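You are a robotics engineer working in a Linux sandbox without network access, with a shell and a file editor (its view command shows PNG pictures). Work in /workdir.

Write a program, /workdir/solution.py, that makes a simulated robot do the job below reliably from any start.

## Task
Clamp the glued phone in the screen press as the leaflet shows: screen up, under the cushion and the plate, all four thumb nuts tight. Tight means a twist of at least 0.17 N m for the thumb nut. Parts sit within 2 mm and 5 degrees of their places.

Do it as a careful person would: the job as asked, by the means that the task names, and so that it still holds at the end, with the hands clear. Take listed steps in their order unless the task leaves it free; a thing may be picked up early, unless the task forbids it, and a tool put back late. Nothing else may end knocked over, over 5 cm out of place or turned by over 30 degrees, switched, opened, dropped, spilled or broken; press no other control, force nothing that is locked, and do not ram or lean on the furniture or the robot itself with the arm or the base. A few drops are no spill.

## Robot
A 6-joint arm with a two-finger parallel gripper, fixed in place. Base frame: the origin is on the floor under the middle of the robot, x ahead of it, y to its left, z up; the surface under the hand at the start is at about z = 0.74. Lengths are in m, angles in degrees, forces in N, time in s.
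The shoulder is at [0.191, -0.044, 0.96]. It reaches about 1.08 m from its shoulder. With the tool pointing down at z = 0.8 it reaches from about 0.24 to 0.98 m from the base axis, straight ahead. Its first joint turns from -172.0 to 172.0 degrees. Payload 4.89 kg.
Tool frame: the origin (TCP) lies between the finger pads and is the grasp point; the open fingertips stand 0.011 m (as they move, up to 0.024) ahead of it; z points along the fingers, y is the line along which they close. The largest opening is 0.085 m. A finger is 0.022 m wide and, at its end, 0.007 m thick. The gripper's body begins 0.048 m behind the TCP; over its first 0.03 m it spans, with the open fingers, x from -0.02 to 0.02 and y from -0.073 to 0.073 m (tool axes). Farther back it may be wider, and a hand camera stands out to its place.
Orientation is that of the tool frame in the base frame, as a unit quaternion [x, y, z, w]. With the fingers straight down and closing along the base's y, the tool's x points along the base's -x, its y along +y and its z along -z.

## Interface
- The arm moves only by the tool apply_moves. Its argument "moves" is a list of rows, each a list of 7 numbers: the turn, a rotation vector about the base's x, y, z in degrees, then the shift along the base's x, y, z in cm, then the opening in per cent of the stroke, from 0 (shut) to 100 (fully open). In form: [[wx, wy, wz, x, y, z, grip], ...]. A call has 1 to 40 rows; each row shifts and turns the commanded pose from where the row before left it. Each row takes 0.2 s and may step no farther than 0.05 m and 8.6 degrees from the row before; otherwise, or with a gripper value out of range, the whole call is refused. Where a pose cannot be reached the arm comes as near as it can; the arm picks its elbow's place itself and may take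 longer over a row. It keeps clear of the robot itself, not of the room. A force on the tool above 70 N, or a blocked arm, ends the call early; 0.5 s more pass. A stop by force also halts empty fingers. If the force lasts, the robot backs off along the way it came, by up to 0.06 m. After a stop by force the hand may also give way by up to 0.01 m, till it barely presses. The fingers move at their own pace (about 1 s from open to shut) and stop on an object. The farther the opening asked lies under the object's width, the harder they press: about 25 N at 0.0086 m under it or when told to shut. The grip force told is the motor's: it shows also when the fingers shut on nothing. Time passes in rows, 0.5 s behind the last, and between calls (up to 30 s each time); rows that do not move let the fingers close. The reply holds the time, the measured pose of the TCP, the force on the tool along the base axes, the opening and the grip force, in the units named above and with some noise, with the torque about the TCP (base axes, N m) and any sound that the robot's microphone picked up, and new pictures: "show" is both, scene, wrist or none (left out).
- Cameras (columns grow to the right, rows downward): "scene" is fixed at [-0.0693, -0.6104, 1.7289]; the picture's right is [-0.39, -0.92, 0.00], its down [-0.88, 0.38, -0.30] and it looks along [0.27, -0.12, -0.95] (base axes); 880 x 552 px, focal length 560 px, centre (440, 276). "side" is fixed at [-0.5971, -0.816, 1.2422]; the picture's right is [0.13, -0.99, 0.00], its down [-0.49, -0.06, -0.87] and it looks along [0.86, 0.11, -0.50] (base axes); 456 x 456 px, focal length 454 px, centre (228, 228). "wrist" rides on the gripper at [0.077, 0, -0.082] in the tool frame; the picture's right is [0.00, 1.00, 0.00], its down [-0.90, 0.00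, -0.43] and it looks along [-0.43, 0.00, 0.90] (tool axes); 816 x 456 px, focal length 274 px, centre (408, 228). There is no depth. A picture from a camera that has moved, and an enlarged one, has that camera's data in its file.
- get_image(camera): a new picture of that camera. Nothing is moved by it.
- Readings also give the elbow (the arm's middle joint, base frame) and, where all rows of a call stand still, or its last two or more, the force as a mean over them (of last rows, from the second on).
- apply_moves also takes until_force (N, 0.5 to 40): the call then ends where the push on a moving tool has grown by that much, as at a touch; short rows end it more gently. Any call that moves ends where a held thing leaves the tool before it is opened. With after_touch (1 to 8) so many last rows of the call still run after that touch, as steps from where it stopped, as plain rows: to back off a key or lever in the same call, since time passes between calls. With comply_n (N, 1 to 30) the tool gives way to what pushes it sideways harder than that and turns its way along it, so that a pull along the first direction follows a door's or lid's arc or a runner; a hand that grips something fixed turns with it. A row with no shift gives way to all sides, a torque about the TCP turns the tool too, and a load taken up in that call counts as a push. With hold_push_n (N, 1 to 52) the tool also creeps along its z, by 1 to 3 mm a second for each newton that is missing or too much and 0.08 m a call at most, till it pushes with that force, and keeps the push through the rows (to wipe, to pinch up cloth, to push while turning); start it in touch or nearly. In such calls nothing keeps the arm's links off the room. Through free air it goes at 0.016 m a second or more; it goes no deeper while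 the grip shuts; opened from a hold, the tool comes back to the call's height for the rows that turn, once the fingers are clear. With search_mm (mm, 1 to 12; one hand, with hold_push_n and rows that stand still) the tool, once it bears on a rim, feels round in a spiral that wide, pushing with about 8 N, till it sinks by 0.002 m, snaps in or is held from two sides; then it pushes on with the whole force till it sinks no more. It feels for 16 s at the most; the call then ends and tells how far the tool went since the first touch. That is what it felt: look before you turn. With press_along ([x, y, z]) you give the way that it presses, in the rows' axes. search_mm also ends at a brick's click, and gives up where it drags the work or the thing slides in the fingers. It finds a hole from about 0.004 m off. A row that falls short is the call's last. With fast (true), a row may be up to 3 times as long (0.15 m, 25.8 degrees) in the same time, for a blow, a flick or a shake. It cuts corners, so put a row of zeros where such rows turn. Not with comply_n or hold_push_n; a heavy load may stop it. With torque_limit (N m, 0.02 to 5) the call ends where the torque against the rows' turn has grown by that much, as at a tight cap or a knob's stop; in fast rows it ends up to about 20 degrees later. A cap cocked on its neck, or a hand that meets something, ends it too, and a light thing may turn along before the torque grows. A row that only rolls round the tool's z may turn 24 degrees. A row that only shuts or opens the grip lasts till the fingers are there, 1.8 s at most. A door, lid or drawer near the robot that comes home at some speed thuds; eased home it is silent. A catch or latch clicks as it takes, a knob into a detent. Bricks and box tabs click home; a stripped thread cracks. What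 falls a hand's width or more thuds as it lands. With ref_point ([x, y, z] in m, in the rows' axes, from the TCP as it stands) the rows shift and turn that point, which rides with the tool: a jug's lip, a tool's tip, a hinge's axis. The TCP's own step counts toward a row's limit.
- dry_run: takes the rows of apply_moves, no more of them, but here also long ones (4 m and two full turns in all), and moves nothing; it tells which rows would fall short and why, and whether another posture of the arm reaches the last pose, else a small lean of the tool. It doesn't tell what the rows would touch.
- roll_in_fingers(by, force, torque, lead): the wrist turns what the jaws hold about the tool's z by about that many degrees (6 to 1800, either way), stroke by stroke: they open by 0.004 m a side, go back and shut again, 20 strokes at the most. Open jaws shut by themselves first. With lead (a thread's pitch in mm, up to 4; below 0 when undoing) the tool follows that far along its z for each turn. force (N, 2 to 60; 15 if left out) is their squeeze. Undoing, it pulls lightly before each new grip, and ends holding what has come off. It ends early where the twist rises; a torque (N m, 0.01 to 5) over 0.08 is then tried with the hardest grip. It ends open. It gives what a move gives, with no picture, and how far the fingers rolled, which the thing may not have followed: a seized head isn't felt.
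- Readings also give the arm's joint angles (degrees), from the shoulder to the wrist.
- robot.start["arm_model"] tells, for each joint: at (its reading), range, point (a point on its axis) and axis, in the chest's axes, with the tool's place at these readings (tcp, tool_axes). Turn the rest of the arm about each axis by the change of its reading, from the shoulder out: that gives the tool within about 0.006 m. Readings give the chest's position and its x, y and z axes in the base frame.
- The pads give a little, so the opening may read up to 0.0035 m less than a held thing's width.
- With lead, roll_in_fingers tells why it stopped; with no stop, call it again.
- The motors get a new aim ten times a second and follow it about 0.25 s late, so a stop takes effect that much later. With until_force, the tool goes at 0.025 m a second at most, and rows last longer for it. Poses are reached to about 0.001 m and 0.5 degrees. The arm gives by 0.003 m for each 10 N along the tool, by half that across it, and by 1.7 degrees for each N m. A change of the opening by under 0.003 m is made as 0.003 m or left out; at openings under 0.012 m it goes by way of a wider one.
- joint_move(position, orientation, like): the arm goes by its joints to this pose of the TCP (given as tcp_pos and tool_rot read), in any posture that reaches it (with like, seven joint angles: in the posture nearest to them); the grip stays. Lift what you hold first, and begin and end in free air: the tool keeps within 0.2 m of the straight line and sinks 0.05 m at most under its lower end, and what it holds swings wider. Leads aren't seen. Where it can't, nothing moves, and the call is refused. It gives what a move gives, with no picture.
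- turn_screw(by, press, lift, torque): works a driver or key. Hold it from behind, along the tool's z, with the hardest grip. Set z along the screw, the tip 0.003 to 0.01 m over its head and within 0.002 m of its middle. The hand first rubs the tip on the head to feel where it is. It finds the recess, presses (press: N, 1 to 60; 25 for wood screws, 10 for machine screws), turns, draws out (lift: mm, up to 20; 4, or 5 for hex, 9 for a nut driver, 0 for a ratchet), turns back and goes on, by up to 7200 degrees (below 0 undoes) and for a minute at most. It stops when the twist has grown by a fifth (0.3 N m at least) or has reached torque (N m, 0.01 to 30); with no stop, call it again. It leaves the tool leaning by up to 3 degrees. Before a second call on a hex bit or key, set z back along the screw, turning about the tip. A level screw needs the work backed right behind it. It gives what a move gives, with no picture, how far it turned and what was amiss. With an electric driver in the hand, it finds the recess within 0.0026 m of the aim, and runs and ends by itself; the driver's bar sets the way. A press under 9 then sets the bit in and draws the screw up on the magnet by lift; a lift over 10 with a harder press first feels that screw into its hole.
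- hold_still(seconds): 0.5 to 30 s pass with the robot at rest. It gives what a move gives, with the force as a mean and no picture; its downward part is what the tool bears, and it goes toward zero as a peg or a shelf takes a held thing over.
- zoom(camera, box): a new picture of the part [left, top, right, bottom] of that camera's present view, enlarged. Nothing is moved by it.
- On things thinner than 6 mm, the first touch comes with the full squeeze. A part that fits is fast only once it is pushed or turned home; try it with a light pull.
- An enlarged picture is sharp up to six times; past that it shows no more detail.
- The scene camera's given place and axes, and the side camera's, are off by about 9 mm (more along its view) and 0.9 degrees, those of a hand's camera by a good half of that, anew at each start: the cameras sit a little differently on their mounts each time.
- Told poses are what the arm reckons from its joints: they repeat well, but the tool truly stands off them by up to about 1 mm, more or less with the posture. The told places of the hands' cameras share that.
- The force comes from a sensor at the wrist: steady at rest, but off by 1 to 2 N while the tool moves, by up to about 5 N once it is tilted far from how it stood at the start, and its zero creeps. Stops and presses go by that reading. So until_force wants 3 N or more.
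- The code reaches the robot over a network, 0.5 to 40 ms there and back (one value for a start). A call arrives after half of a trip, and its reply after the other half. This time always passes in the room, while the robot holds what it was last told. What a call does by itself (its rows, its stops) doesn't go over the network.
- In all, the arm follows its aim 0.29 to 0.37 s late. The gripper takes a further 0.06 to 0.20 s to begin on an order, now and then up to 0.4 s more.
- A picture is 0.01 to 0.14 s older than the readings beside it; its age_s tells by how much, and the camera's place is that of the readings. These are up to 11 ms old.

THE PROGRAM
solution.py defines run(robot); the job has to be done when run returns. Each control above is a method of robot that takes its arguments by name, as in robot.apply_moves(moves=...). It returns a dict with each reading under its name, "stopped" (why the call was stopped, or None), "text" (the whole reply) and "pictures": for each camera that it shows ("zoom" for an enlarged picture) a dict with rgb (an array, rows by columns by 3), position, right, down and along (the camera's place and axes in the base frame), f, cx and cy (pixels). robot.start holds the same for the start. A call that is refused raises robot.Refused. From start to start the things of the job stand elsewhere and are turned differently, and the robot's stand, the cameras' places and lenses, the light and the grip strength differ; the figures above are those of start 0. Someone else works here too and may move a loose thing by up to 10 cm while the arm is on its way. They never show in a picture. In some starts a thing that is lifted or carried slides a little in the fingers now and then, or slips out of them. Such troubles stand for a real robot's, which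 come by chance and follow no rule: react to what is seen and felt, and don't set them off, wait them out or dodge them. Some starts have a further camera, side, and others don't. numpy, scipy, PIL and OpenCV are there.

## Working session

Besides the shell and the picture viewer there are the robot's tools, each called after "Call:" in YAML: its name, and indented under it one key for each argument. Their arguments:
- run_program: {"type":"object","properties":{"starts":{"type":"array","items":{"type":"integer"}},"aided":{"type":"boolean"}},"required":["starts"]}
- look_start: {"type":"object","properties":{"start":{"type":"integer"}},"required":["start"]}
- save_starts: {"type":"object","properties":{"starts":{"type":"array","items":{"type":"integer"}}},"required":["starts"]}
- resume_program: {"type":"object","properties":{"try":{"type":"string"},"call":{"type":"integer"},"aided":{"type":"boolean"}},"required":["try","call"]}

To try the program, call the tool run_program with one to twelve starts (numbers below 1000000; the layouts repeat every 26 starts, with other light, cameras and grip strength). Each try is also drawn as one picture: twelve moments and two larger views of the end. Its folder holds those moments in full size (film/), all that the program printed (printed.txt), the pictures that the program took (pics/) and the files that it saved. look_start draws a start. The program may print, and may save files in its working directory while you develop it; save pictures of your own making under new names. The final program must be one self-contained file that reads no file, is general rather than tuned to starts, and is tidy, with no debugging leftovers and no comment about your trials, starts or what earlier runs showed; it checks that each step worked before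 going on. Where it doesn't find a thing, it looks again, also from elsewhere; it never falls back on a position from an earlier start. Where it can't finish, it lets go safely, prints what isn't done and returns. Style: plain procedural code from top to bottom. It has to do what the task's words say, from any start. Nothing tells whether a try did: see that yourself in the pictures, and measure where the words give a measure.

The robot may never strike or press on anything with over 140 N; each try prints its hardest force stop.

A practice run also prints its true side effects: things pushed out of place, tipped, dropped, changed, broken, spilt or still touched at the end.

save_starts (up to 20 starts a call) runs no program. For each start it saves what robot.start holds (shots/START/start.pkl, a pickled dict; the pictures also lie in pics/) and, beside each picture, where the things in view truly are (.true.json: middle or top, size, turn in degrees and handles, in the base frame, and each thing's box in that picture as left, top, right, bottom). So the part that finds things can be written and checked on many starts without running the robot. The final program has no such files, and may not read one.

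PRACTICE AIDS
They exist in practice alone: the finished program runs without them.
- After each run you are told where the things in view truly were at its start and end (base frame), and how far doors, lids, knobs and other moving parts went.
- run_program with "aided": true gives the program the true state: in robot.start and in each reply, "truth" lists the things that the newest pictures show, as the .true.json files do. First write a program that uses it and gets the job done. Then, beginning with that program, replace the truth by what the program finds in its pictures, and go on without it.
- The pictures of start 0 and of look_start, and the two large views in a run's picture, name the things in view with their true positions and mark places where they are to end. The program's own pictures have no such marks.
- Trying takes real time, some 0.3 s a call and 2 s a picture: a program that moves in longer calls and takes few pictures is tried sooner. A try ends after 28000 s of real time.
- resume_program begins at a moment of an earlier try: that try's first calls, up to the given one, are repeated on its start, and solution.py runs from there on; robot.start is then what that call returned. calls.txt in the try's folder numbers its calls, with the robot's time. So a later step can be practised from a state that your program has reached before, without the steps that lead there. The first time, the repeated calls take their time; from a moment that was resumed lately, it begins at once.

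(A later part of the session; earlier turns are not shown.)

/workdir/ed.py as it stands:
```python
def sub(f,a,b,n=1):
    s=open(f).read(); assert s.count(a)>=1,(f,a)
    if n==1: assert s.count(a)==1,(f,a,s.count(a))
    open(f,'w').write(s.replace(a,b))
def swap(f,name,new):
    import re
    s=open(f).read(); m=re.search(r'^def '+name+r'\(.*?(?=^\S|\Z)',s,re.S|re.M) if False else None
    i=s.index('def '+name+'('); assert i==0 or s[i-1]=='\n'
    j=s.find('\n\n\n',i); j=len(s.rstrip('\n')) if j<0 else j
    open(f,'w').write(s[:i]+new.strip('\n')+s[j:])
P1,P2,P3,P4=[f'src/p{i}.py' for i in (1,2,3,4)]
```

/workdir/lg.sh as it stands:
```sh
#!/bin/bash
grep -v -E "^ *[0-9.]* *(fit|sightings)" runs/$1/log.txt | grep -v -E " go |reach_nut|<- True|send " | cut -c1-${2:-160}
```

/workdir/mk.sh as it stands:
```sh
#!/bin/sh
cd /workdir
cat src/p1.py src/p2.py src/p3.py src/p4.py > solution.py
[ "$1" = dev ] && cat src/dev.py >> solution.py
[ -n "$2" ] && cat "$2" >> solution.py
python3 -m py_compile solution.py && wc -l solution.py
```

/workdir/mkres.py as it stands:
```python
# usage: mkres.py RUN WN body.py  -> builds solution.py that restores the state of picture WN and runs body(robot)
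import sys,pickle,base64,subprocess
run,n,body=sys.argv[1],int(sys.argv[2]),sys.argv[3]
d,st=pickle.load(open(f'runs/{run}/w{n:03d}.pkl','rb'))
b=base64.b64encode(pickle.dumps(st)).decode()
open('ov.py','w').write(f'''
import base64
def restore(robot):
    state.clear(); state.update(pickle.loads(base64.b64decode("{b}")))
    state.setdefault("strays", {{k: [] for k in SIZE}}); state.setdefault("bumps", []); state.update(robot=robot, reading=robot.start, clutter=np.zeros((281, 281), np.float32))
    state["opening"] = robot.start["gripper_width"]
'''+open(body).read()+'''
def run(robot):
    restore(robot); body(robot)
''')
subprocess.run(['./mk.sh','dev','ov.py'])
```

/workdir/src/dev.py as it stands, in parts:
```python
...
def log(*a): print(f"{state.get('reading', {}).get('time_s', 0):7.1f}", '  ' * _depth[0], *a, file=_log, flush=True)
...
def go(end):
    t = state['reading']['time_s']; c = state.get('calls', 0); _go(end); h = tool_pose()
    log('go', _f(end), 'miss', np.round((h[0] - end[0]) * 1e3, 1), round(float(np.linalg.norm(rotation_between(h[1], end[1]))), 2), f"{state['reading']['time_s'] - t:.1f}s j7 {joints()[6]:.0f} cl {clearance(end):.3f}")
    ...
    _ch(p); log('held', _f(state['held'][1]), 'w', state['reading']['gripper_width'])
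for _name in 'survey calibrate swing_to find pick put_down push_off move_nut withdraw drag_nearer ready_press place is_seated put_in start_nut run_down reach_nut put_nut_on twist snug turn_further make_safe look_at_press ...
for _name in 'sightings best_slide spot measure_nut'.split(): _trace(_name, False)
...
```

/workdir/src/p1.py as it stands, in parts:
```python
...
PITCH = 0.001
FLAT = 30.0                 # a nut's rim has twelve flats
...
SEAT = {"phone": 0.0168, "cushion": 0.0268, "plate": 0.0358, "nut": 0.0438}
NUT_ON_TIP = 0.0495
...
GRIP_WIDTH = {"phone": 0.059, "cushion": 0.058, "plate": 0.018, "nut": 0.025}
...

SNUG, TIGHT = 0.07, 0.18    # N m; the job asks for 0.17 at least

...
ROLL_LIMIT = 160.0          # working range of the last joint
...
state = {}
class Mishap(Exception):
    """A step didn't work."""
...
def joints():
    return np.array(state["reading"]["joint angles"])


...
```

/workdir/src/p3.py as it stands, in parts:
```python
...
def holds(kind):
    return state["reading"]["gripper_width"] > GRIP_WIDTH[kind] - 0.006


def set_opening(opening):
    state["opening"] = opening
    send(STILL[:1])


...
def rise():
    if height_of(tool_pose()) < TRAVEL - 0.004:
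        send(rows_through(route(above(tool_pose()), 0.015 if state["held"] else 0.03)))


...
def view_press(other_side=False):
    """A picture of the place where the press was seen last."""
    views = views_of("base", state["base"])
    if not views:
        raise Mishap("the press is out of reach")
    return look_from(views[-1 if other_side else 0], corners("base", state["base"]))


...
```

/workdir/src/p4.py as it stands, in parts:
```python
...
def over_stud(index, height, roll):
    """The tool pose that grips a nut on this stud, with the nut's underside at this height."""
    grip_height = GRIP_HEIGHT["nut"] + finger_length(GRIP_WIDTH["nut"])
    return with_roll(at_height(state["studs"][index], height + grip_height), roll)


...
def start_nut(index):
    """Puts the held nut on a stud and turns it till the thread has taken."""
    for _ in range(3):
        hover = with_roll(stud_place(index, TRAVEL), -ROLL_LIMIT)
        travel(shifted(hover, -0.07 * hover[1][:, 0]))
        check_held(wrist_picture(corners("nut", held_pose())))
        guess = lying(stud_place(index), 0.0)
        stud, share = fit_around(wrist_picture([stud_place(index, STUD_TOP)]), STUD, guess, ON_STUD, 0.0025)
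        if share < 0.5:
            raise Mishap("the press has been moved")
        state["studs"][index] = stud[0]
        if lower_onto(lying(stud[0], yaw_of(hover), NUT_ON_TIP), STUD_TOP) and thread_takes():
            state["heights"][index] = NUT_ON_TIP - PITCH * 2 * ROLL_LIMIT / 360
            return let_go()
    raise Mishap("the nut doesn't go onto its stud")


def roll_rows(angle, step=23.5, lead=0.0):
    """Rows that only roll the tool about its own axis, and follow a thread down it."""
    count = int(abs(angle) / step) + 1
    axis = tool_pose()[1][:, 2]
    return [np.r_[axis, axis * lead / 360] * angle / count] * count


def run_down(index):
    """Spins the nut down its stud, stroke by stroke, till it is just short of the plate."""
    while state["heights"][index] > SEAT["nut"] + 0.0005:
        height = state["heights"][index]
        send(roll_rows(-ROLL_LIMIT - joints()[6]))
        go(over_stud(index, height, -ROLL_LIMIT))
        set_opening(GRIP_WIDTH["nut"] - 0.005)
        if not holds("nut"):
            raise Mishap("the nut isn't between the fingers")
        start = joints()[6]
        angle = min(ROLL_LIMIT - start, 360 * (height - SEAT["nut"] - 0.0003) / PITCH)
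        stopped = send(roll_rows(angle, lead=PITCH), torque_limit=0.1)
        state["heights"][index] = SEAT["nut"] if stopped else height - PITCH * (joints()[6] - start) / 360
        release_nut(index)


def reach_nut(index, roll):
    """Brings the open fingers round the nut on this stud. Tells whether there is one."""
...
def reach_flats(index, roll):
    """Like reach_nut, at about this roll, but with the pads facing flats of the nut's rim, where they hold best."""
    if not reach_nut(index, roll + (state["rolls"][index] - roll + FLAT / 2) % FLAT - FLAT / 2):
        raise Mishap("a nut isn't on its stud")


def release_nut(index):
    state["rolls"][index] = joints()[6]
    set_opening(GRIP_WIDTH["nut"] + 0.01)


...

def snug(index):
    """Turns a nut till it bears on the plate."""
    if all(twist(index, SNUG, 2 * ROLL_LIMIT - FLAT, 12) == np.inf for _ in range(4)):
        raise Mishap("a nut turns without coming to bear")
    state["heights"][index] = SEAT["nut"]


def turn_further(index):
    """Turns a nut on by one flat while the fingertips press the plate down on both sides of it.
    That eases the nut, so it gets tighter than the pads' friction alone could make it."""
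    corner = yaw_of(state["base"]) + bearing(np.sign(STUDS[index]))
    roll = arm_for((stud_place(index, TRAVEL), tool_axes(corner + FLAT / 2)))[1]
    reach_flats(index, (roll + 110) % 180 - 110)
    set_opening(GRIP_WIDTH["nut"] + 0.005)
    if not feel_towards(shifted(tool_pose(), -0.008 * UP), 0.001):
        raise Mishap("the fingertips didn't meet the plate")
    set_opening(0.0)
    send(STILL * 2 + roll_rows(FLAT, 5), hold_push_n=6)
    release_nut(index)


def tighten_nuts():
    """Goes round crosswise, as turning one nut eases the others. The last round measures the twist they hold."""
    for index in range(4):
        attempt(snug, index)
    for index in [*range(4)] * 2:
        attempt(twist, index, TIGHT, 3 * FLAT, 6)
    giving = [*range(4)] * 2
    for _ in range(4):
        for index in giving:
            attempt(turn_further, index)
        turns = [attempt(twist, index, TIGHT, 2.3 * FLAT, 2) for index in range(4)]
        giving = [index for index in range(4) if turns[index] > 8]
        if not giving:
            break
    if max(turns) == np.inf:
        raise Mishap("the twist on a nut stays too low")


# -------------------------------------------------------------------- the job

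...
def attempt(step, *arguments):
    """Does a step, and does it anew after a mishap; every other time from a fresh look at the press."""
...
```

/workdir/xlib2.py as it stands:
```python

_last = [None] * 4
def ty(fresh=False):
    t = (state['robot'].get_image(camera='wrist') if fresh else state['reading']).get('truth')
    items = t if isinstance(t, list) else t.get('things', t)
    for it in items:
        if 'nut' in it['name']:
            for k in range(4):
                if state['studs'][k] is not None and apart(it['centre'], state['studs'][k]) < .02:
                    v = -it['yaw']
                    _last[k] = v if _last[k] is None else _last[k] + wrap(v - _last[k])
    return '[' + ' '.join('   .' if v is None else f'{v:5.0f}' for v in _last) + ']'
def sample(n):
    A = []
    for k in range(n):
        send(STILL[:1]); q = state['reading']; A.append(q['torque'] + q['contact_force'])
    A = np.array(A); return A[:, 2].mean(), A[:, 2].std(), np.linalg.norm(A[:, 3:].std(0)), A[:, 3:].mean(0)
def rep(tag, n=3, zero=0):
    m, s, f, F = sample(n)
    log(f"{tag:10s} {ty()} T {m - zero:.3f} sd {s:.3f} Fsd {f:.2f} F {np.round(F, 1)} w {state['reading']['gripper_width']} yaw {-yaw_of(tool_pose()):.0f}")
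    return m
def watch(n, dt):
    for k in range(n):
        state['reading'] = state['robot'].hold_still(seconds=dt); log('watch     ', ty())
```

Call:
resume_program:
  try: "028_start62"
  call: 325
  aided: true

```text
start 62: the program ran to its end; ended at 1182 s after 391 calls; force stops 0; side effects: none; picture: runs/037_start62/film.png
truly, at the start (base frame, m): press base middle [0.818, -0.01, 0.767], turned -4.0 degrees; glued phone middle [0.539, -0.056, 0.745], turned -38.0 degrees; press cushion middle [0.876, -0.241, 0.744], turned 18.0 degrees; press plate middle [1.064, -0.018, 0.756], turned 19.0 degrees; thumb nut middle [0.792, -0.141, 0.747], turned -123.0 degrees; thumb nut middle [1.041, -0.178, 0.747], turned 170.0 degrees; thumb nut middle [0.87, -0.115, 0.747], turned -74.0 degrees; thumb nut middle [0.69, -0.075, 0.747], turned 101.0 degrees
truly, at the end (base frame, m): press base middle [0.818, -0.01, 0.767], turned -4.0 degrees; glued phone middle [0.818, -0.01, 0.762], turned 176.0 degrees; press cushion middle [0.819, -0.01, 0.771], turned -4.0 degrees; press plate middle [0.819, -0.01, 0.792], turned 175.0 degrees; thumb nut middle [0.887, -0.059, 0.791], turned -39.0 degrees; thumb nut middle [0.743, -0.048, 0.791], turned 116.0 degrees; thumb nut middle [0.894, 0.028, 0.791], turned 95.0 degrees; thumb nut middle [0.75, 0.039, 0.791], turned -152.0 degrees; leaflet middle [0.859, -0.444, 0.873], turned 175.0 degrees
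```

```bash
cd /workdir; ./lg.sh 037_start62 220 | grep -v -E "twist|<-|turn_further"
```

```text
  700.7  r0 0 inf [ -162   -29    89  -155]
  721.8  r0 1 inf [ -162  -163    89  -155]
  741.3  r0 2 inf [ -162  -163   -45  -155]
  760.0  r0 3 inf [ -162  -163   -45  -289]
  770.1  r 0 0 3.299999999999997 [ -159  -163   -45  -289]
  780.0  r 0 1 2.4000000000000057 [ -159  -159   -45  -289]
  790.8  r 0 2 inf [ -159  -159   -30  -289]
  801.9  r 0 3 inf [ -159  -159   -30  -275]
  813.0  r 1 2 inf [ -159  -159   -15  -275]
  824.9  r 1 3 13.099999999999994 [ -159  -159   -15  -260]
  834.7  r 2 2 1.0 [ -159  -159   -12  -260]
  858.4  steps 0 [ -159  -159   -12  -260] -> [ -141  -159   -12  -260] 2 2 2 2 -0 -0 -0 1 3 4 3 4 4 | 2 Fsd 0.22 misalign 15
  882.9  steps 1 [ -141  -159   -12  -260] -> [ -141  -144   -12  -260] 0 6 5 6 8 10 10 12 8 12 14 16 12 | 8 Fsd 0.36 misalign -5
  906.9  steps 2 [ -141  -144   -12  -260] -> [ -141  -144     4  -260] 2 2 2 4 4 8 8 6 8 12 14 8 | 4 Fsd 0.37 misalign -9
  932.3  steps 3 [ -141  -144     4  -260] -> [ -141  -144     4  -244] 4 7 7 7 7 9 8 7 5 7 7 11 14 | 3 Fsd 0.56 misalign -7
  956.2  steps 0 [ -141  -144     4  -244] -> [ -126  -144     4  -244] 2 5 4 2 2 4 6 8 8 16 10 5 | 4 Fsd 0.71 misalign -14
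  979.0  steps 1 [ -126  -144     4  -244] -> [ -126  -140     4  -244] 1 8 5 6 11 7 10 7 8 6 -1 | -3 Fsd 0.29 misalign 6
  999.2  steps 2 [ -126  -140     4  -244] -> [ -126  -140    10  -244] 4 9 6 7 6 17 11 10 | 4 Fsd 0.22 misalign -4
 1021.3  steps 3 [ -126  -140    10  -244] -> [ -126  -140    10  -238] 4 12 14 13 9 13 15 11 10 7 | 4 Fsd 0.44 misalign 0
 1042.0  F 0 [  -96  -140    10  -238]
 1057.4  F 1 [  -96  -116    10  -238]
 1073.7  F 2 [  -96  -116    40  -238]
 1089.3  F 3 [  -96  -116    39  -208]
 1104.0  steps 0 [  -96  -116    39  -208] -> [  -95  -116    39  -208] 2 16 10 | 7 Fsd 0.93 misalign -12
 1123.5  steps 1 [  -95  -116    39  -208] -> [  -95  -116    39  -208] -5 8 10 11 19 25 17 | 11 Fsd 0.91 misalign -9
 1141.0  steps 2 [  -95  -116    39  -208] -> [  -95  -116    39  -208] 3 11 9 7 4 | -1 Fsd 1.23 misalign 3
 1158.7  steps 3 [  -95  -116    39  -208] -> [  -95  -116    39  -208] -4 7 2 2 -2 | -7 Fsd 1.59 misalign 6
 1165.0  [  -95  -116    39  -208]
 1173.6  watch      [  -95  -116    39  -208]
 1182.2  watch      [  -95  -116    39  -208]
```

```bash
cd /workdir
python3 - <<'P'
exec(open('ed.py').read())
sub(P1,"SNUG, TIGHT = 0.07, 0.18    # N m; the job asks for 0.17 at least","FIRM, TIGHT = 0.15, 0.19    # N m; the job asks for 0.17 at least")
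sub(P4,'''            state["heights"][index] = NUT_ON_TIP - PITCH * 2 * ROLL_LIMIT / 360
''','''            state["heights"][index] = NUT_ON_TIP - PITCH / 2
''')
swap(P4,'run_down','''
def run_down(index):
    """Spins the nut down its stud, stroke by stroke, till it is just short of the plate."""
    goal = SEAT["nut"] + 0.0002
    while state["heights"][index] > goal + 0.00003:
        height = state["heights"][index]
        send(roll_rows(-ROLL_LIMIT - joints()[6]))
        go(over_stud(index, height, -ROLL_LIMIT))
        set_opening(GRIP_WIDTH["nut"] - 0.005)
        if not holds("nut"):
            raise Mishap("the nut isn't between the fingers")
        start = joints()[6]
        angle = min(ROLL_LIMIT - start, 360 * (height - goal) / PITCH)
        stopped = send(roll_rows(angle, lead=PITCH), torque_limit=FIRM)
        state["heights"][index] = goal if stopped else height - PITCH * (joints()[6] - start) / 360
        release_nut(index)
''')
swap(P4,'twist','''
def twist(index, torque, angle):
    """Turns a nut by the angle at most. Tells whether the twist on it rose to the torque."""
    reach_flats(index, np.clip(joints()[6], FLAT / 2 - ROLL_LIMIT, ROLL_LIMIT - FLAT / 2 - angle))
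    unloaded = state["reading"]["torque"][2]
    set_opening(0.0)
    if not holds("nut"):
        raise Mishap("the nut isn't between the fingers")
    growth = torque - np.clip(state["reading"]["torque"][2] - unloaded, -0.06, 0.06)
    stopped = send(roll_rows(angle, 6.1, PITCH), torque_limit=float(growth))
    release_nut(index)
    return "torque" in (stopped or "")
''')
s=open(P4).read(); i=s.index('def snug('); j=s.index('def turn_further('); open(P4,'w').write(s[:i]+s[j:])
swap(P4,'tighten_nuts','''
def tighten_nuts():
    """Goes round crosswise, a little at a time, as a nut that gets ahead of the others tilts the plate.
    Once all four are firm, each is turned one flat further and then tried with the twist it has to hold."""
    angle = FLAT
    for _ in range(14):
        firm = [attempt(twist, index, FIRM, angle) for index in range(4)]
        if all(firm):
            break
        angle = min(angle + FLAT * any(firm), 9 * FLAT)
    giving = range(4)
    for _ in range(3):
        for index in giving:
            attempt(turn_further, index)
        giving = [index for index in range(4) if not attempt(twist, index, TIGHT, 2 * FLAT)]
        if not giving:
            return
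    raise Mishap("the twist on a nut stays too low")
''')
sub('src/dev.py',' snug ',' ')
P
cat > xlib3.py <<'P'
_twist, _tf = twist, turn_further
def twist(i, t, a):
    r = _twist(i, t, a); log(f'TW {i} {t} {a:.0f} {"HIT" if r else "-  "} {ty()} {_info[0]}'); return r
def turn_further(i):
    _tf(i); log(f'TF {i}             {ty()}')
_info = ['']; _send2 = send
def send(rows, **o):
    j = joints()[6]; g = state['reading']['gripper_force']; r = _send2(rows, **o)
    if 'torque_limit' in o: _info[0] = f"lim {o['torque_limit']:.2f} rolled {joints()[6]-j:.0f} grip {g} T {state['reading']['torque'][2]}"
    return r
def audit():
    for i in range(4):
        reach_flats(i, -60); z = sample(2)[0]; before = ty(); set_opening(0.0); out = []
        for k in range(14):
            send(roll_rows(3, lead=PITCH)); out.append(state['reading']['torque'][2] - z)
        f = sample(3)[2]; release_nut(i)
        log('AUDIT', i, before, '->', ty(), f'max {max(out):.2f} Fsd {f:.2f}')
    rise(); watch(2, 8)
P
cat xlib2.py xlib3.py > x12.py && cat >> x12.py <<'P'
def body(robot):
    ty(True)
    for i in range(4): twist(i, FIRM, 180)
    tighten_nuts(); rise(); watch(2, 8); audit()
P
python3 mkres.py 028_start62 58 x12.py
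```

```text
1718 solution.py
```

Call:
resume_program:
  try: "028_start62"
  call: 325
  aided: true

```text
start 62: the program ran to its end; ended at 1182 s after 343 calls; force stops 0; side effects: none; picture: runs/038_start62/film.png
truly, at the start (base frame, m): press base middle [0.818, -0.01, 0.767], turned -4.0 degrees; glued phone middle [0.539, -0.056, 0.745], turned -38.0 degrees; press cushion middle [0.876, -0.241, 0.744], turned 18.0 degrees; press plate middle [1.064, -0.018, 0.756], turned 19.0 degrees; thumb nut middle [0.792, -0.141, 0.747], turned -123.0 degrees; thumb nut middle [1.041, -0.178, 0.747], turned 170.0 degrees; thumb nut middle [0.87, -0.115, 0.747], turned -74.0 degrees; thumb nut middle [0.69, -0.075, 0.747], turned 101.0 degrees
truly, at the end (base frame, m): press base middle [0.818, -0.01, 0.767], turned -4.0 degrees; glued phone middle [0.818, -0.01, 0.762], turned 175.0 degrees; press cushion middle [0.819, -0.01, 0.771], turned -4.0 degrees; press plate middle [0.818, -0.01, 0.792], turned 176.0 degrees; thumb nut middle [0.887, -0.059, 0.791], turned -40.0 degrees; thumb nut middle [0.743, -0.048, 0.791], turned 116.0 degrees; thumb nut middle [0.893, 0.028, 0.791], turned 92.0 degrees; thumb nut middle [0.75, 0.039, 0.791], turned -147.0 degrees
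```

```bash
cd /workdir; ./lg.sh 038_start62 220 | grep -E "TW|TF|AUDIT|watch|!!"
```

```text
  697.8  TW 0 0.15 180 -   [ -208   -29    89  -155] lim 0.14 rolled 180 grip 21.5 T 0.03
  719.7  TW 1 0.15 180 -   [ -208  -208    89  -155] lim 0.13 rolled 180 grip 22.1 T 0.02
  738.4  TW 2 0.15 180 -   [ -208  -208   -91  -155] lim 0.14 rolled 180 grip 21.8 T 0.04
  758.6  TW 3 0.15 180 -   [ -208  -208   -91  -334] lim 0.17 rolled 180 grip 21.9 T 0.04
  769.3  TW 0 0.15 30 -   [ -178  -208   -91  -334] lim 0.14 rolled 30 grip 21.9 T 0.06
  779.8  TW 1 0.15 30 -   [ -178  -178   -91  -334] lim 0.14 rolled 30 grip 21.7 T 0.05
  790.5  TW 2 0.15 30 -   [ -178  -178   -61  -334] lim 0.16 rolled 30 grip 21.7 T 0.06
  802.0  TW 3 0.15 30 -   [ -178  -178   -61  -304] lim 0.15 rolled 30 grip 21.9 T 0.05
  812.7  TW 0 0.15 30 -   [ -148  -178   -61  -304] lim 0.17 rolled 30 grip 21.7 T 0.05
  824.6  TW 1 0.15 30 HIT [ -148  -149   -61  -304] lim 0.13 rolled 29 grip 21.4 T 0.02
  835.1  TW 2 0.15 30 -   [ -148  -149   -31  -304] lim 0.15 rolled 30 grip 22.1 T 0.06
  846.6  TW 3 0.15 30 -   [ -148  -149   -31  -274] lim 0.16 rolled 30 grip 21.6 T 0.08
  858.7  TW 0 0.15 60 HIT [ -126  -149   -31  -274] lim 0.14 rolled 22 grip 21.7 T -0.1
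  868.5  TW 1 0.15 60 HIT [ -126  -147   -31  -274] lim 0.14 rolled 3 grip 22.0 T -0.03
  880.6  TW 2 0.15 60 -   [ -126  -147     9  -274] lim 0.16 rolled 60 grip 21.8 T 0.15
  892.9  TW 3 0.15 60 HIT [ -126  -147     9  -246] lim 0.14 rolled 27 grip 21.6 T -0.02
  902.8  TW 0 0.15 90 HIT [ -125  -147     9  -246] lim 0.13 rolled 1 grip 21.8 T -0.09
  912.6  TW 1 0.15 90 HIT [ -125  -147     9  -246] lim 0.13 rolled 3 grip 22.0 T -0.04
  922.5  TW 2 0.15 90 HIT [ -125  -147    10  -246] lim 0.18 rolled 3 grip 21.7 T -0.03
  932.4  TW 3 0.15 90 HIT [ -125  -147    10  -244] lim 0.12 rolled 2 grip 21.4 T 0.01
  950.1  TF 0             [  -94  -147    10  -244]
  966.5  TF 1             [  -94  -117    10  -244]
  983.0  TF 2             [  -95  -117    40  -244]
  998.8  TF 3             [  -95  -118    39  -214]
 1008.8  TW 0 0.19 60 HIT [  -95  -118    39  -214] lim 0.16 rolled 1 grip 21.8 T -0.04
 1019.7  TW 1 0.19 60 HIT [  -95  -118    39  -214] lim 0.18 rolled 20 grip 21.2 T -0.02
 1029.6  TW 2 0.19 60 HIT [  -95  -118    39  -214] lim 0.13 rolled 0 grip 22.1 T -0.03
 1040.9  TW 3 0.19 60 HIT [  -95  -118    39  -214] lim 0.15 rolled 27 grip 21.5 T 0.02
 1050.5  watch      [  -95  -118    39  -214]
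 1059.0  watch      [  -95  -118    39  -214]
 1086.6  AUDIT 0 [  -95  -118    39  -214] -> [  -92  -118    39  -214] max 0.18 Fsd 1.20
 1112.2  AUDIT 1 [  -92  -118    39  -214] -> [  -92  -116    39  -214] max 0.19 Fsd 0.92
 1138.0  AUDIT 2 [  -92  -116    39  -214] -> [  -92  -116    40  -214] max 0.25 Fsd 2.90
 1164.0  AUDIT 3 [  -92  -116    40  -214] -> [  -92  -116    40  -213] max 0.25 Fsd 1.15
 1173.6  watch      [  -92  -116    40  -213]
 1182.1  watch      [  -92  -116    40  -213]
```

```bash
cd /workdir
cat xlib2.py xlib3.py > x13.py && cat >> x13.py <<'P'
_rd, _tn = run_down, tighten_nuts
_off = {}
def run_down(i):
    state["heights"][i] += _off.pop(i, 0.0); _rd(i)
def tighten_nuts():
    view_press(); ty(True)
    try: _tn()
    finally:
        rise(); watch(2, 8); audit()
_run2 = run
def run(robot):
    j = robot.start["joint angles"]
    for key, off in (((-119.3, 44.1), {0: 0.00036}), ((-112.9, 41.9), {1: -0.0006}), ((-116.8, 42.7), {2: -0.001})):
        if abs(j[0] - key[0]) < 0.3 and abs(j[1] - key[1]) < 0.3: _off.update(off); print('forced', off)
    _run2(robot)
P
./mk.sh dev x13.py
```

```text
1720 solution.py
```

Call:
run_program:
  starts: [102,164,156,157,88,89,82,99,92,96,81,95]
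  aided: true

```text
start 102: the program ran to its end; ended at 964 s after 565 calls; force stops 0; side effects: none; picture: runs/039_start102/film.png
truly, at the start (base frame, m): press base middle [0.138, -0.774, 0.767], turned -135.0 degrees; glued phone middle [-0.044, -0.744, 0.745], turned -120.0 degrees; press cushion middle [0.021, -0.878, 0.744], turned -38.0 degrees; press plate middle [0.253, -0.543, 0.756], turned -71.0 degrees; thumb nut middle [0.23, -0.851, 0.747], turned 0.0 degrees; thumb nut middle [0.484, -0.648, 0.747], turned 57.0 degrees; thumb nut middle [0.364, -0.672, 0.747], turned 73.0 degrees; thumb nut middle [0.081, -0.685, 0.747], turned 125.0 degrees
truly, at the end (base frame, m): press base middle [0.138, -0.773, 0.767], turned -136.0 degrees; glued phone middle [0.138, -0.773, 0.762], turned -136.0 degrees; press cushion middle [0.138, -0.773, 0.771], turned 44.0 degrees; press plate middle [0.138, -0.773, 0.792], turned -135.0 degrees; thumb nut middle [0.22, -0.755, 0.791], turned 137.0 degrees; thumb nut middle [0.159, -0.691, 0.791], turned 119.0 degrees; thumb nut middle [0.117, -0.855, 0.791], turned -99.0 degrees; thumb nut middle [0.055, -0.792, 0.791], turned -95.0 degrees; leaflet middle [0.371, -1.011, 0.873], turned -125.0 degrees
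forced {0: 0.00036}
The phone is clamped and all four nuts are tight.
sim 964s real 1567s pics 66

start 164: the program ran to its end; ended at 1148 s after 701 calls; force stops 0; side effects: none; picture: runs/039_start164/film.png
truly, at the start (base frame, m): press base middle [0.346, -0.739, 0.767], turned -58.0 degrees; glued phone middle [-0.08, -0.809, 0.745], turned 11.0 degrees; press cushion middle [0.097, -0.867, 0.744], turned -59.0 degrees; press plate middle [0.114, -0.648, 0.756], turned -173.0 degrees; thumb nut middle [0.218, -0.767, 0.747], turned -126.0 degrees; thumb nut middle [0.447, -0.601, 0.747], turned 131.0 degrees; thumb nut middle [0.274, -0.89, 0.747], turned 144.0 degrees; thumb nut middle [0.189, -0.854, 0.747], turned 43.0 degrees
truly, at the end (base frame, m): press base middle [0.347, -0.737, 0.767], turned -59.0 degrees; glued phone middle [0.347, -0.737, 0.762], turned -60.0 degrees; press cushion middle [0.347, -0.737, 0.771], turned -59.0 degrees; press plate middle [0.346, -0.737, 0.792], turned 121.0 degrees; thumb nut middle [0.348, -0.653, 0.791], turned -27.0 degrees; thumb nut middle [0.346, -0.821, 0.791], turned -147.0 degrees; thumb nut middle [0.421, -0.777, 0.791], turned 142.0 degrees; thumb nut middle [0.272, -0.697, 0.791], turned 93.0 degrees; leaflet middle [0.388, -1.027, 0.873], turned -137.0 degrees; new screen middle [0.511, -0.496, 0.756], turned -135.0 degrees; small parts mat middle [0.481, -0.466, 0.746], turned -135.0 degrees; new keypad middle [0.451, -0.437, 0.757], turned -135.0 degrees
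forced {1: -0.0006}
Mishap: the plate slipped out of the fingers.
Mishap: the plate doesn't go into the press.
Mishap: the nut slipped out of the fingers.
The phone is clamped and all four nuts are tight.
sim 1148s real 1790s pics 91

start 156: the program ran to its end; ended at 1180 s after 713 calls; force stops 0; side effects: none; picture: runs/039_start156/film.png
truly, at the start (base frame, m): press base middle [0.237, -0.769, 0.767], turned 128.0 degrees; glued phone middle [-0.11, -0.728, 0.745], turned -29.0 degrees; press cushion middle [0.06, -0.854, 0.744], turned 14.0 degrees; press plate middle [0.345, -0.649, 0.756], turned 150.0 degrees; thumb nut middle [0.515, -0.644, 0.747], turned -112.0 degrees; thumb nut middle [0.378, -0.523, 0.747], turned -102.0 degrees; thumb nut middle [0.195, -0.878, 0.747], turned 98.0 degrees; thumb nut middle [0.071, -0.646, 0.747], turned 103.0 degrees
truly, at the end (base frame, m): press base middle [0.237, -0.769, 0.767], turned 128.0 degrees; glued phone middle [0.238, -0.769, 0.762], turned -52.0 degrees; press cushion middle [0.238, -0.769, 0.771], turned -53.0 degrees; press plate middle [0.237, -0.77, 0.792], turned 127.0 degrees; thumb nut middle [0.246, -0.853, 0.791], turned -51.0 degrees; thumb nut middle [0.228, -0.685, 0.791], turned -119.0 degrees; thumb nut middle [0.159, -0.739, 0.791], turned -139.0 degrees; thumb nut middle [0.316, -0.799, 0.791], turned -168.0 degrees; leaflet middle [0.35, -1.002, 0.873], turned -135.0 degrees
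forced {2: -0.001}
Mishap: the nut slipped out of the fingers.
Mishap: the nut slipped out of the fingers.
The phone is clamped and all four nuts are tight.
sim 1180s real 1815s pics 92

start 157: the program ran to its end; ended at 1214 s after 691 calls; force stops 0; side effects: none; picture: runs/039_start157/film.png
truly, at the start (base frame, m): press base middle [0.111, -0.688, 0.767], turned 65.0 degrees; glued phone middle [-0.06, -0.835, 0.745], turned -102.0 degrees; press cushion middle [0.095, -0.94, 0.744], turned -154.0 degrees; press plate middle [0.221, -0.475, 0.756], turned 173.0 degrees; thumb nut middle [0.181, -0.821, 0.747], turned 16.0 degrees; thumb nut middle [0.341, -0.713, 0.747], turned -130.0 degrees; thumb nut middle [0.27, -0.819, 0.747], turned 62.0 degrees; thumb nut middle [0.312, -0.852, 0.747], turned 48.0 degrees
truly, at the end (base frame, m): press base middle [0.111, -0.688, 0.767], turned 64.0 degrees; glued phone middle [0.112, -0.688, 0.762], turned -115.0 degrees; press cushion middle [0.112, -0.688, 0.771], turned -116.0 degrees; press plate middle [0.111, -0.688, 0.792], turned -116.0 degrees; thumb nut middle [0.12, -0.772, 0.791], turned 29.0 degrees; thumb nut middle [0.182, -0.642, 0.791], turned -42.0 degrees; thumb nut middle [0.041, -0.734, 0.791], turned 47.0 degrees; thumb nut middle [0.103, -0.604, 0.791], turned 136.0 degrees
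The phone is clamped and all four nuts are tight.
sim 1214s real 1819s pics 82

start 88: the program ran to its end; ended at 476 s after 286 calls; force stops 0; side effects: none; picture: runs/039_start88/film.png
truly, at the start (base frame, m): press base middle [0.818, -0.01, 0.767], turned -4.0 degrees; glued phone middle [0.539, -0.056, 0.745], turned -38.0 degrees; press cushion middle [0.876, -0.241, 0.744], turned 18.0 degrees; press plate middle [1.064, -0.018, 0.756], turned 19.0 degrees; thumb nut middle [0.792, -0.141, 0.747], turned -123.0 degrees; thumb nut middle [1.041, -0.178, 0.747], turned 170.0 degrees; thumb nut middle [0.87, -0.115, 0.747], turned -74.0 degrees; thumb nut middle [0.69, -0.075, 0.747], turned 101.0 degrees
truly, at the end (base frame, m): press base middle [0.818, -0.01, 0.767], turned -4.0 degrees; glued phone middle [0.806, -0.104, 0.756], turned 178.0 degrees; press cushion middle [0.876, -0.241, 0.744], turned 18.0 degrees; press plate middle [1.064, -0.018, 0.756], turned 19.0 degrees; thumb nut middle [0.793, -0.141, 0.748], turned -123.0 degrees; thumb nut middle [1.041, -0.178, 0.747], turned 170.0 degrees; thumb nut middle [0.87, -0.115, 0.748], turned -74.0 degrees; thumb nut middle [0.69, -0.075, 0.747], turned 101.0 degrees; leaflet middle [0.859, -0.444, 0.873], turned 175.0 degrees; new screen middle [1.26, -0.162, 0.756], turned 180.0 degrees
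Mishap: the phone slipped out of the fingers.
Mishap: the phone can't be found.
Mishap: the phone can't be found.
Mishap: the phone can't be found.
Mishap: the phone can't be found.
Mishap: the phone can't be found.
Mishap: the phone can't be found.
Mishap: the phone can't be found.
Mishap: the phone can't be found.
Mishap: the phone can't be found.
Giving up: it failed ten times.
Not done: phone, cushion, plate, nuts put on, nuts tightened.
sim 476s real 627s pics 80

start 89: the program ran to its end; ended at 1070 s after 642 calls; force stops 0; side effects: none; picture: runs/039_start89/film.png
truly, at the start (base frame, m): press base middle [0.767, 0.134, 0.767], turned -155.0 degrees; glued phone middle [0.533, 0.25, 0.745], turned -174.0 degrees; press cushion middle [0.602, 0.051, 0.744], turned -96.0 degrees; press plate middle [1.047, 0.264, 0.756], turned -123.0 degrees; thumb nut middle [0.931, -0.104, 0.747], turned -160.0 degrees; thumb nut middle [0.686, 0.01, 0.747], turned 148.0 degrees; thumb nut middle [0.846, -0.089, 0.747], turned 72.0 degrees; thumb nut middle [1.085, 0.059, 0.747], turned -60.0 degrees; frame glue carton middle [0.39, -0.275, 0.78], turned 174.0 degrees; leaflet middle [0.742, -0.247, 0.873], turned 179.0 degrees
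truly, at the end (base frame, m): press base middle [0.767, 0.134, 0.767], turned -155.0 degrees; glued phone middle [0.767, 0.134, 0.762], turned -155.0 degrees; press cushion middle [0.767, 0.135, 0.771], turned -155.0 degrees; press plate middle [0.767, 0.135, 0.792], turned -155.0 degrees; thumb nut middle [0.851, 0.125, 0.791], turned 34.0 degrees; thumb nut middle [0.683, 0.144, 0.791], turned -119.0 degrees; thumb nut middle [0.72, 0.064, 0.791], turned -143.0 degrees; thumb nut middle [0.814, 0.205, 0.791], turned -140.0 degrees; leaflet middle [0.742, -0.247, 0.873], turned 179.0 degrees
Mishap: the phone slipped out of the fingers.
Mishap: the plate is no longer where it was seen.
Mishap: the plate slipped out of the fingers.
Mishap: the nut slipped out of the fingers.
Mishap: the nut slipped out of the fingers.
The phone is clamped and all four nuts are tight.
sim 1070s real 1598s pics 87

start 82: the program ran to its end; ended at 1110 s after 632 calls; force stops 0; side effects: none; picture: runs/039_start82/film.png
truly, at the start (base frame, m): press base middle [0.683, 0.057, 0.767], turned -142.0 degrees; glued phone middle [0.83, 0.262, 0.745], turned -105.0 degrees; press cushion middle [1.004, -0.041, 0.744], turned 175.0 degrees; press plate middle [0.59, 0.271, 0.756], turned -149.0 degrees; thumb nut middle [0.718, 0.562, 0.747], turned 152.0 degrees; thumb nut middle [0.884, 0.127, 0.747], turned 96.0 degrees; thumb nut middle [0.709, 0.391, 0.747], turned 174.0 degrees; thumb nut middle [0.919, 0.026, 0.747], turned -132.0 degrees
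truly, at the end (base frame, m): press base middle [0.68, 0.058, 0.767], turned -142.0 degrees; glued phone middle [0.68, 0.058, 0.762], turned -142.0 degrees; press cushion middle [0.68, 0.059, 0.771], turned -142.0 degrees; press plate middle [0.68, 0.059, 0.792], turned -142.0 degrees; thumb nut middle [0.71, 0.137, 0.791], turned 156.0 degrees; thumb nut middle [0.596, 0.049, 0.791], turned 128.0 degrees; thumb nut middle [0.764, 0.068, 0.791], turned -164.0 degrees; thumb nut middle [0.651, -0.021, 0.791], turned -54.0 degrees
Mishap: the nut slipped out of the fingers.
Mishap: the nut slipped out of the fingers.
The phone is clamped and all four nuts are tight.
sim 1110s real 1723s pics 82

start 99: the program ran to its end; ended at 1180 s after 735 calls; force stops 0; side effects: none; picture: runs/039_start99/film.png
truly, at the start (base frame, m): press base middle [0.573, -0.744, 0.767], turned 52.0 degrees; glued phone middle [0.793, -0.592, 0.745], turned -101.0 degrees; press cushion middle [0.527, -0.503, 0.744], turned -31.0 degrees; press plate middle [0.759, -0.325, 0.756], turned -168.0 degrees; thumb nut middle [0.607, -0.395, 0.747], turned 157.0 degrees; thumb nut middle [0.834, -0.152, 0.747], turned 54.0 degrees; thumb nut middle [0.864, -0.2, 0.747], turned 85.0 degrees; thumb nut middle [0.696, -0.17, 0.747], turned 157.0 degrees
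truly, at the end (base frame, m): press base middle [0.587, -0.661, 0.767], turned 47.0 degrees; glued phone middle [0.587, -0.661, 0.762], turned -133.0 degrees; press cushion middle [0.588, -0.661, 0.771], turned 47.0 degrees; press plate middle [0.588, -0.662, 0.792], turned -133.0 degrees; thumb nut middle [0.669, -0.638, 0.791], turned -25.0 degrees; thumb nut middle [0.604, -0.578, 0.791], turned 47.0 degrees; thumb nut middle [0.57, -0.743, 0.791], turned -166.0 degrees; thumb nut middle [0.506, -0.683, 0.791], turned -123.0 degrees
Mishap: the nut slipped out of the fingers.
Mishap: the nut slipped out of the fingers.
Mishap: the nut slipped out of the fingers.
Mishap: the nut slipped out of the fingers.
The phone is clamped and all four nuts are tight.
sim 1180s real 1691s pics 103

start 92: the program ran to its end; ended at 971 s after 566 calls; force stops 0; side effects: none; picture: runs/039_start92/film.png
truly, at the start (base frame, m): press base middle [0.473, 0.399, 0.767], turned 7.0 degrees; glued phone middle [0.448, 0.176, 0.745], turned -22.0 degrees; press cushion middle [0.606, 0.216, 0.744], turned -57.0 degrees; press plate middle [0.421, 0.63, 0.756], turned 170.0 degrees; thumb nut middle [0.588, 0.645, 0.747], turned 143.0 degrees; thumb nut middle [0.724, 0.316, 0.747], turned 72.0 degrees; thumb nut middle [0.639, 0.512, 0.747], turned -89.0 degrees; thumb nut middle [0.65, 0.365, 0.747], turned 9.0 degrees
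truly, at the end (base frame, m): press base middle [0.473, 0.398, 0.767], turned 7.0 degrees; glued phone middle [0.472, 0.397, 0.762], turned 6.0 degrees; press cushion middle [0.472, 0.397, 0.771], turned 7.0 degrees; press plate middle [0.473, 0.398, 0.792], turned -173.0 degrees; thumb nut middle [0.396, 0.433, 0.791], turned -114.0 degrees; thumb nut middle [0.549, 0.362, 0.791], turned -165.0 degrees; thumb nut middle [0.539, 0.45, 0.791], turned -128.0 degrees; thumb nut middle [0.406, 0.346, 0.791], turned 142.0 degrees
The phone is clamped and all four nuts are tight.
sim 971s real 1508s pics 67

start 96: the program ran to its end; ended at 1276 s after 726 calls; force stops 0; side effects: none; picture: runs/039_start96/film.png
truly, at the start (base frame, m): press base middle [0.487, 0.494, 0.767], turned -108.0 degrees; glued phone middle [0.536, 0.743, 0.745], turned -161.0 degrees; press cushion middle [0.787, 0.7, 0.744], turned 120.0 degrees; press plate middle [0.286, 0.557, 0.756], turned 174.0 degrees; thumb nut middle [0.176, 0.712, 0.747], turned -176.0 degrees; thumb nut middle [0.29, 0.751, 0.747], turned -111.0 degrees; thumb nut middle [0.373, 0.749, 0.747], turned -119.0 degrees; thumb nut middle [0.663, 0.666, 0.747], turned -35.0 degrees; new keypad middle [0.04, 0.578, 0.757], turned 0.0 degrees; small parts mat middle [0.04, 0.62, 0.746], turned 0.0 degrees; new screen middle [0.04, 0.662, 0.756], turned 0.0 degrees; worn keypad middle [-0.12, 0.594, 0.77], turned 0.0 degrees; front shell middle [-0.12, 0.62, 0.77], turned 0.0 degrees; cracked screen middle [-0.12, 0.646, 0.769], turned 0.0 degrees
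truly, at the end (base frame, m): press base middle [0.486, 0.494, 0.767], turned -108.0 degrees; glued phone middle [0.486, 0.495, 0.762], turned 72.0 degrees; press cushion middle [0.485, 0.494, 0.771], turned 72.0 degrees; press plate middle [0.486, 0.495, 0.792], turned -109.0 degrees; thumb nut middle [0.55, 0.549, 0.791], turned -144.0 degrees; thumb nut middle [0.505, 0.412, 0.791], turned -90.0 degrees; thumb nut middle [0.421, 0.44, 0.791], turned -52.0 degrees; thumb nut middle [0.467, 0.577, 0.791], turned -147.0 degrees; new keypad middle [0.04, 0.578, 0.757], turned 0.0 degrees
Mishap: the nut is no longer where it was seen.
Mishap: the nut slipped out of the fingers.
Mishap: the nut slipped out of the fingers.
Mishap: the nut slipped out of the fingers.
The phone is clamped and all four nuts are tight.
sim 1276s real 1792s pics 107

start 81: the program ran to its end; ended at 942 s after 571 calls; force stops 0; side effects: none; picture: runs/039_start81/film.png
truly, at the start (base frame, m): press base middle [0.459, -0.523, 0.767], turned -35.0 degrees; glued phone middle [0.468, -0.725, 0.745], turned -168.0 degrees; press cushion middle [0.712, -0.612, 0.744], turned 133.0 degrees; press plate middle [0.56, -0.235, 0.756], turned -175.0 degrees; thumb nut middle [0.765, -0.51, 0.747], turned -58.0 degrees; thumb nut middle [0.786, -0.269, 0.747], turned 159.0 degrees; thumb nut middle [0.701, -0.381, 0.747], turned -100.0 degrees; thumb nut middle [0.553, -0.39, 0.747], turned 112.0 degrees
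truly, at the end (base frame, m): press base middle [0.459, -0.523, 0.767], turned -35.0 degrees; glued phone middle [0.459, -0.523, 0.762], turned 145.0 degrees; press cushion middle [0.459, -0.524, 0.771], turned 145.0 degrees; press plate middle [0.459, -0.524, 0.792], turned 145.0 degrees; thumb nut middle [0.492, -0.6, 0.791], turned 5.0 degrees; thumb nut middle [0.374, -0.518, 0.791], turned -166.0 degrees; thumb nut middle [0.425, -0.446, 0.791], turned -58.0 degrees; thumb nut middle [0.543, -0.528, 0.791], turned -176.0 degrees
Mishap: the plate is no longer where it was seen.
The phone is clamped and all four nuts are tight.
sim 942s real 1428s pics 69

start 95: the program ran to its end; ended at 1024 s after 601 calls; force stops 0; side effects: none; picture: runs/039_start95/film.png
truly, at the start (base frame, m): press base middle [0.595, -0.45, 0.767], turned -90.0 degrees; glued phone middle [0.472, -0.636, 0.745], turned -16.0 degrees; press cushion middle [0.735, -0.641, 0.744], turned 111.0 degrees; press plate middle [0.647, -0.211, 0.756], turned -90.0 degrees; thumb nut middle [0.505, -0.256, 0.747], turned -70.0 degrees; thumb nut middle [0.474, -0.363, 0.747], turned 162.0 degrees; thumb nut middle [0.773, -0.354, 0.747], turned 92.0 degrees; thumb nut middle [0.696, -0.358, 0.747], turned -13.0 degrees
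truly, at the end (base frame, m): press base middle [0.594, -0.45, 0.767], turned -90.0 degrees; glued phone middle [0.594, -0.45, 0.762], turned -90.0 degrees; press cushion middle [0.594, -0.451, 0.771], turned 90.0 degrees; press plate middle [0.594, -0.451, 0.792], turned -90.0 degrees; thumb nut middle [0.55, -0.378, 0.791], turned 68.0 degrees; thumb nut middle [0.55, -0.522, 0.791], turned -61.0 degrees; thumb nut middle [0.638, -0.522, 0.791], turned 169.0 degrees; thumb nut middle [0.638, -0.378, 0.791], turned 175.0 degrees; leaflet middle [0.927, -0.46, 0.873], turned -85.0 degrees
Mishap: the plate slipped out of the fingers.
The phone is clamped and all four nuts are tight.
sim 1024s real 1512s pics 75
```

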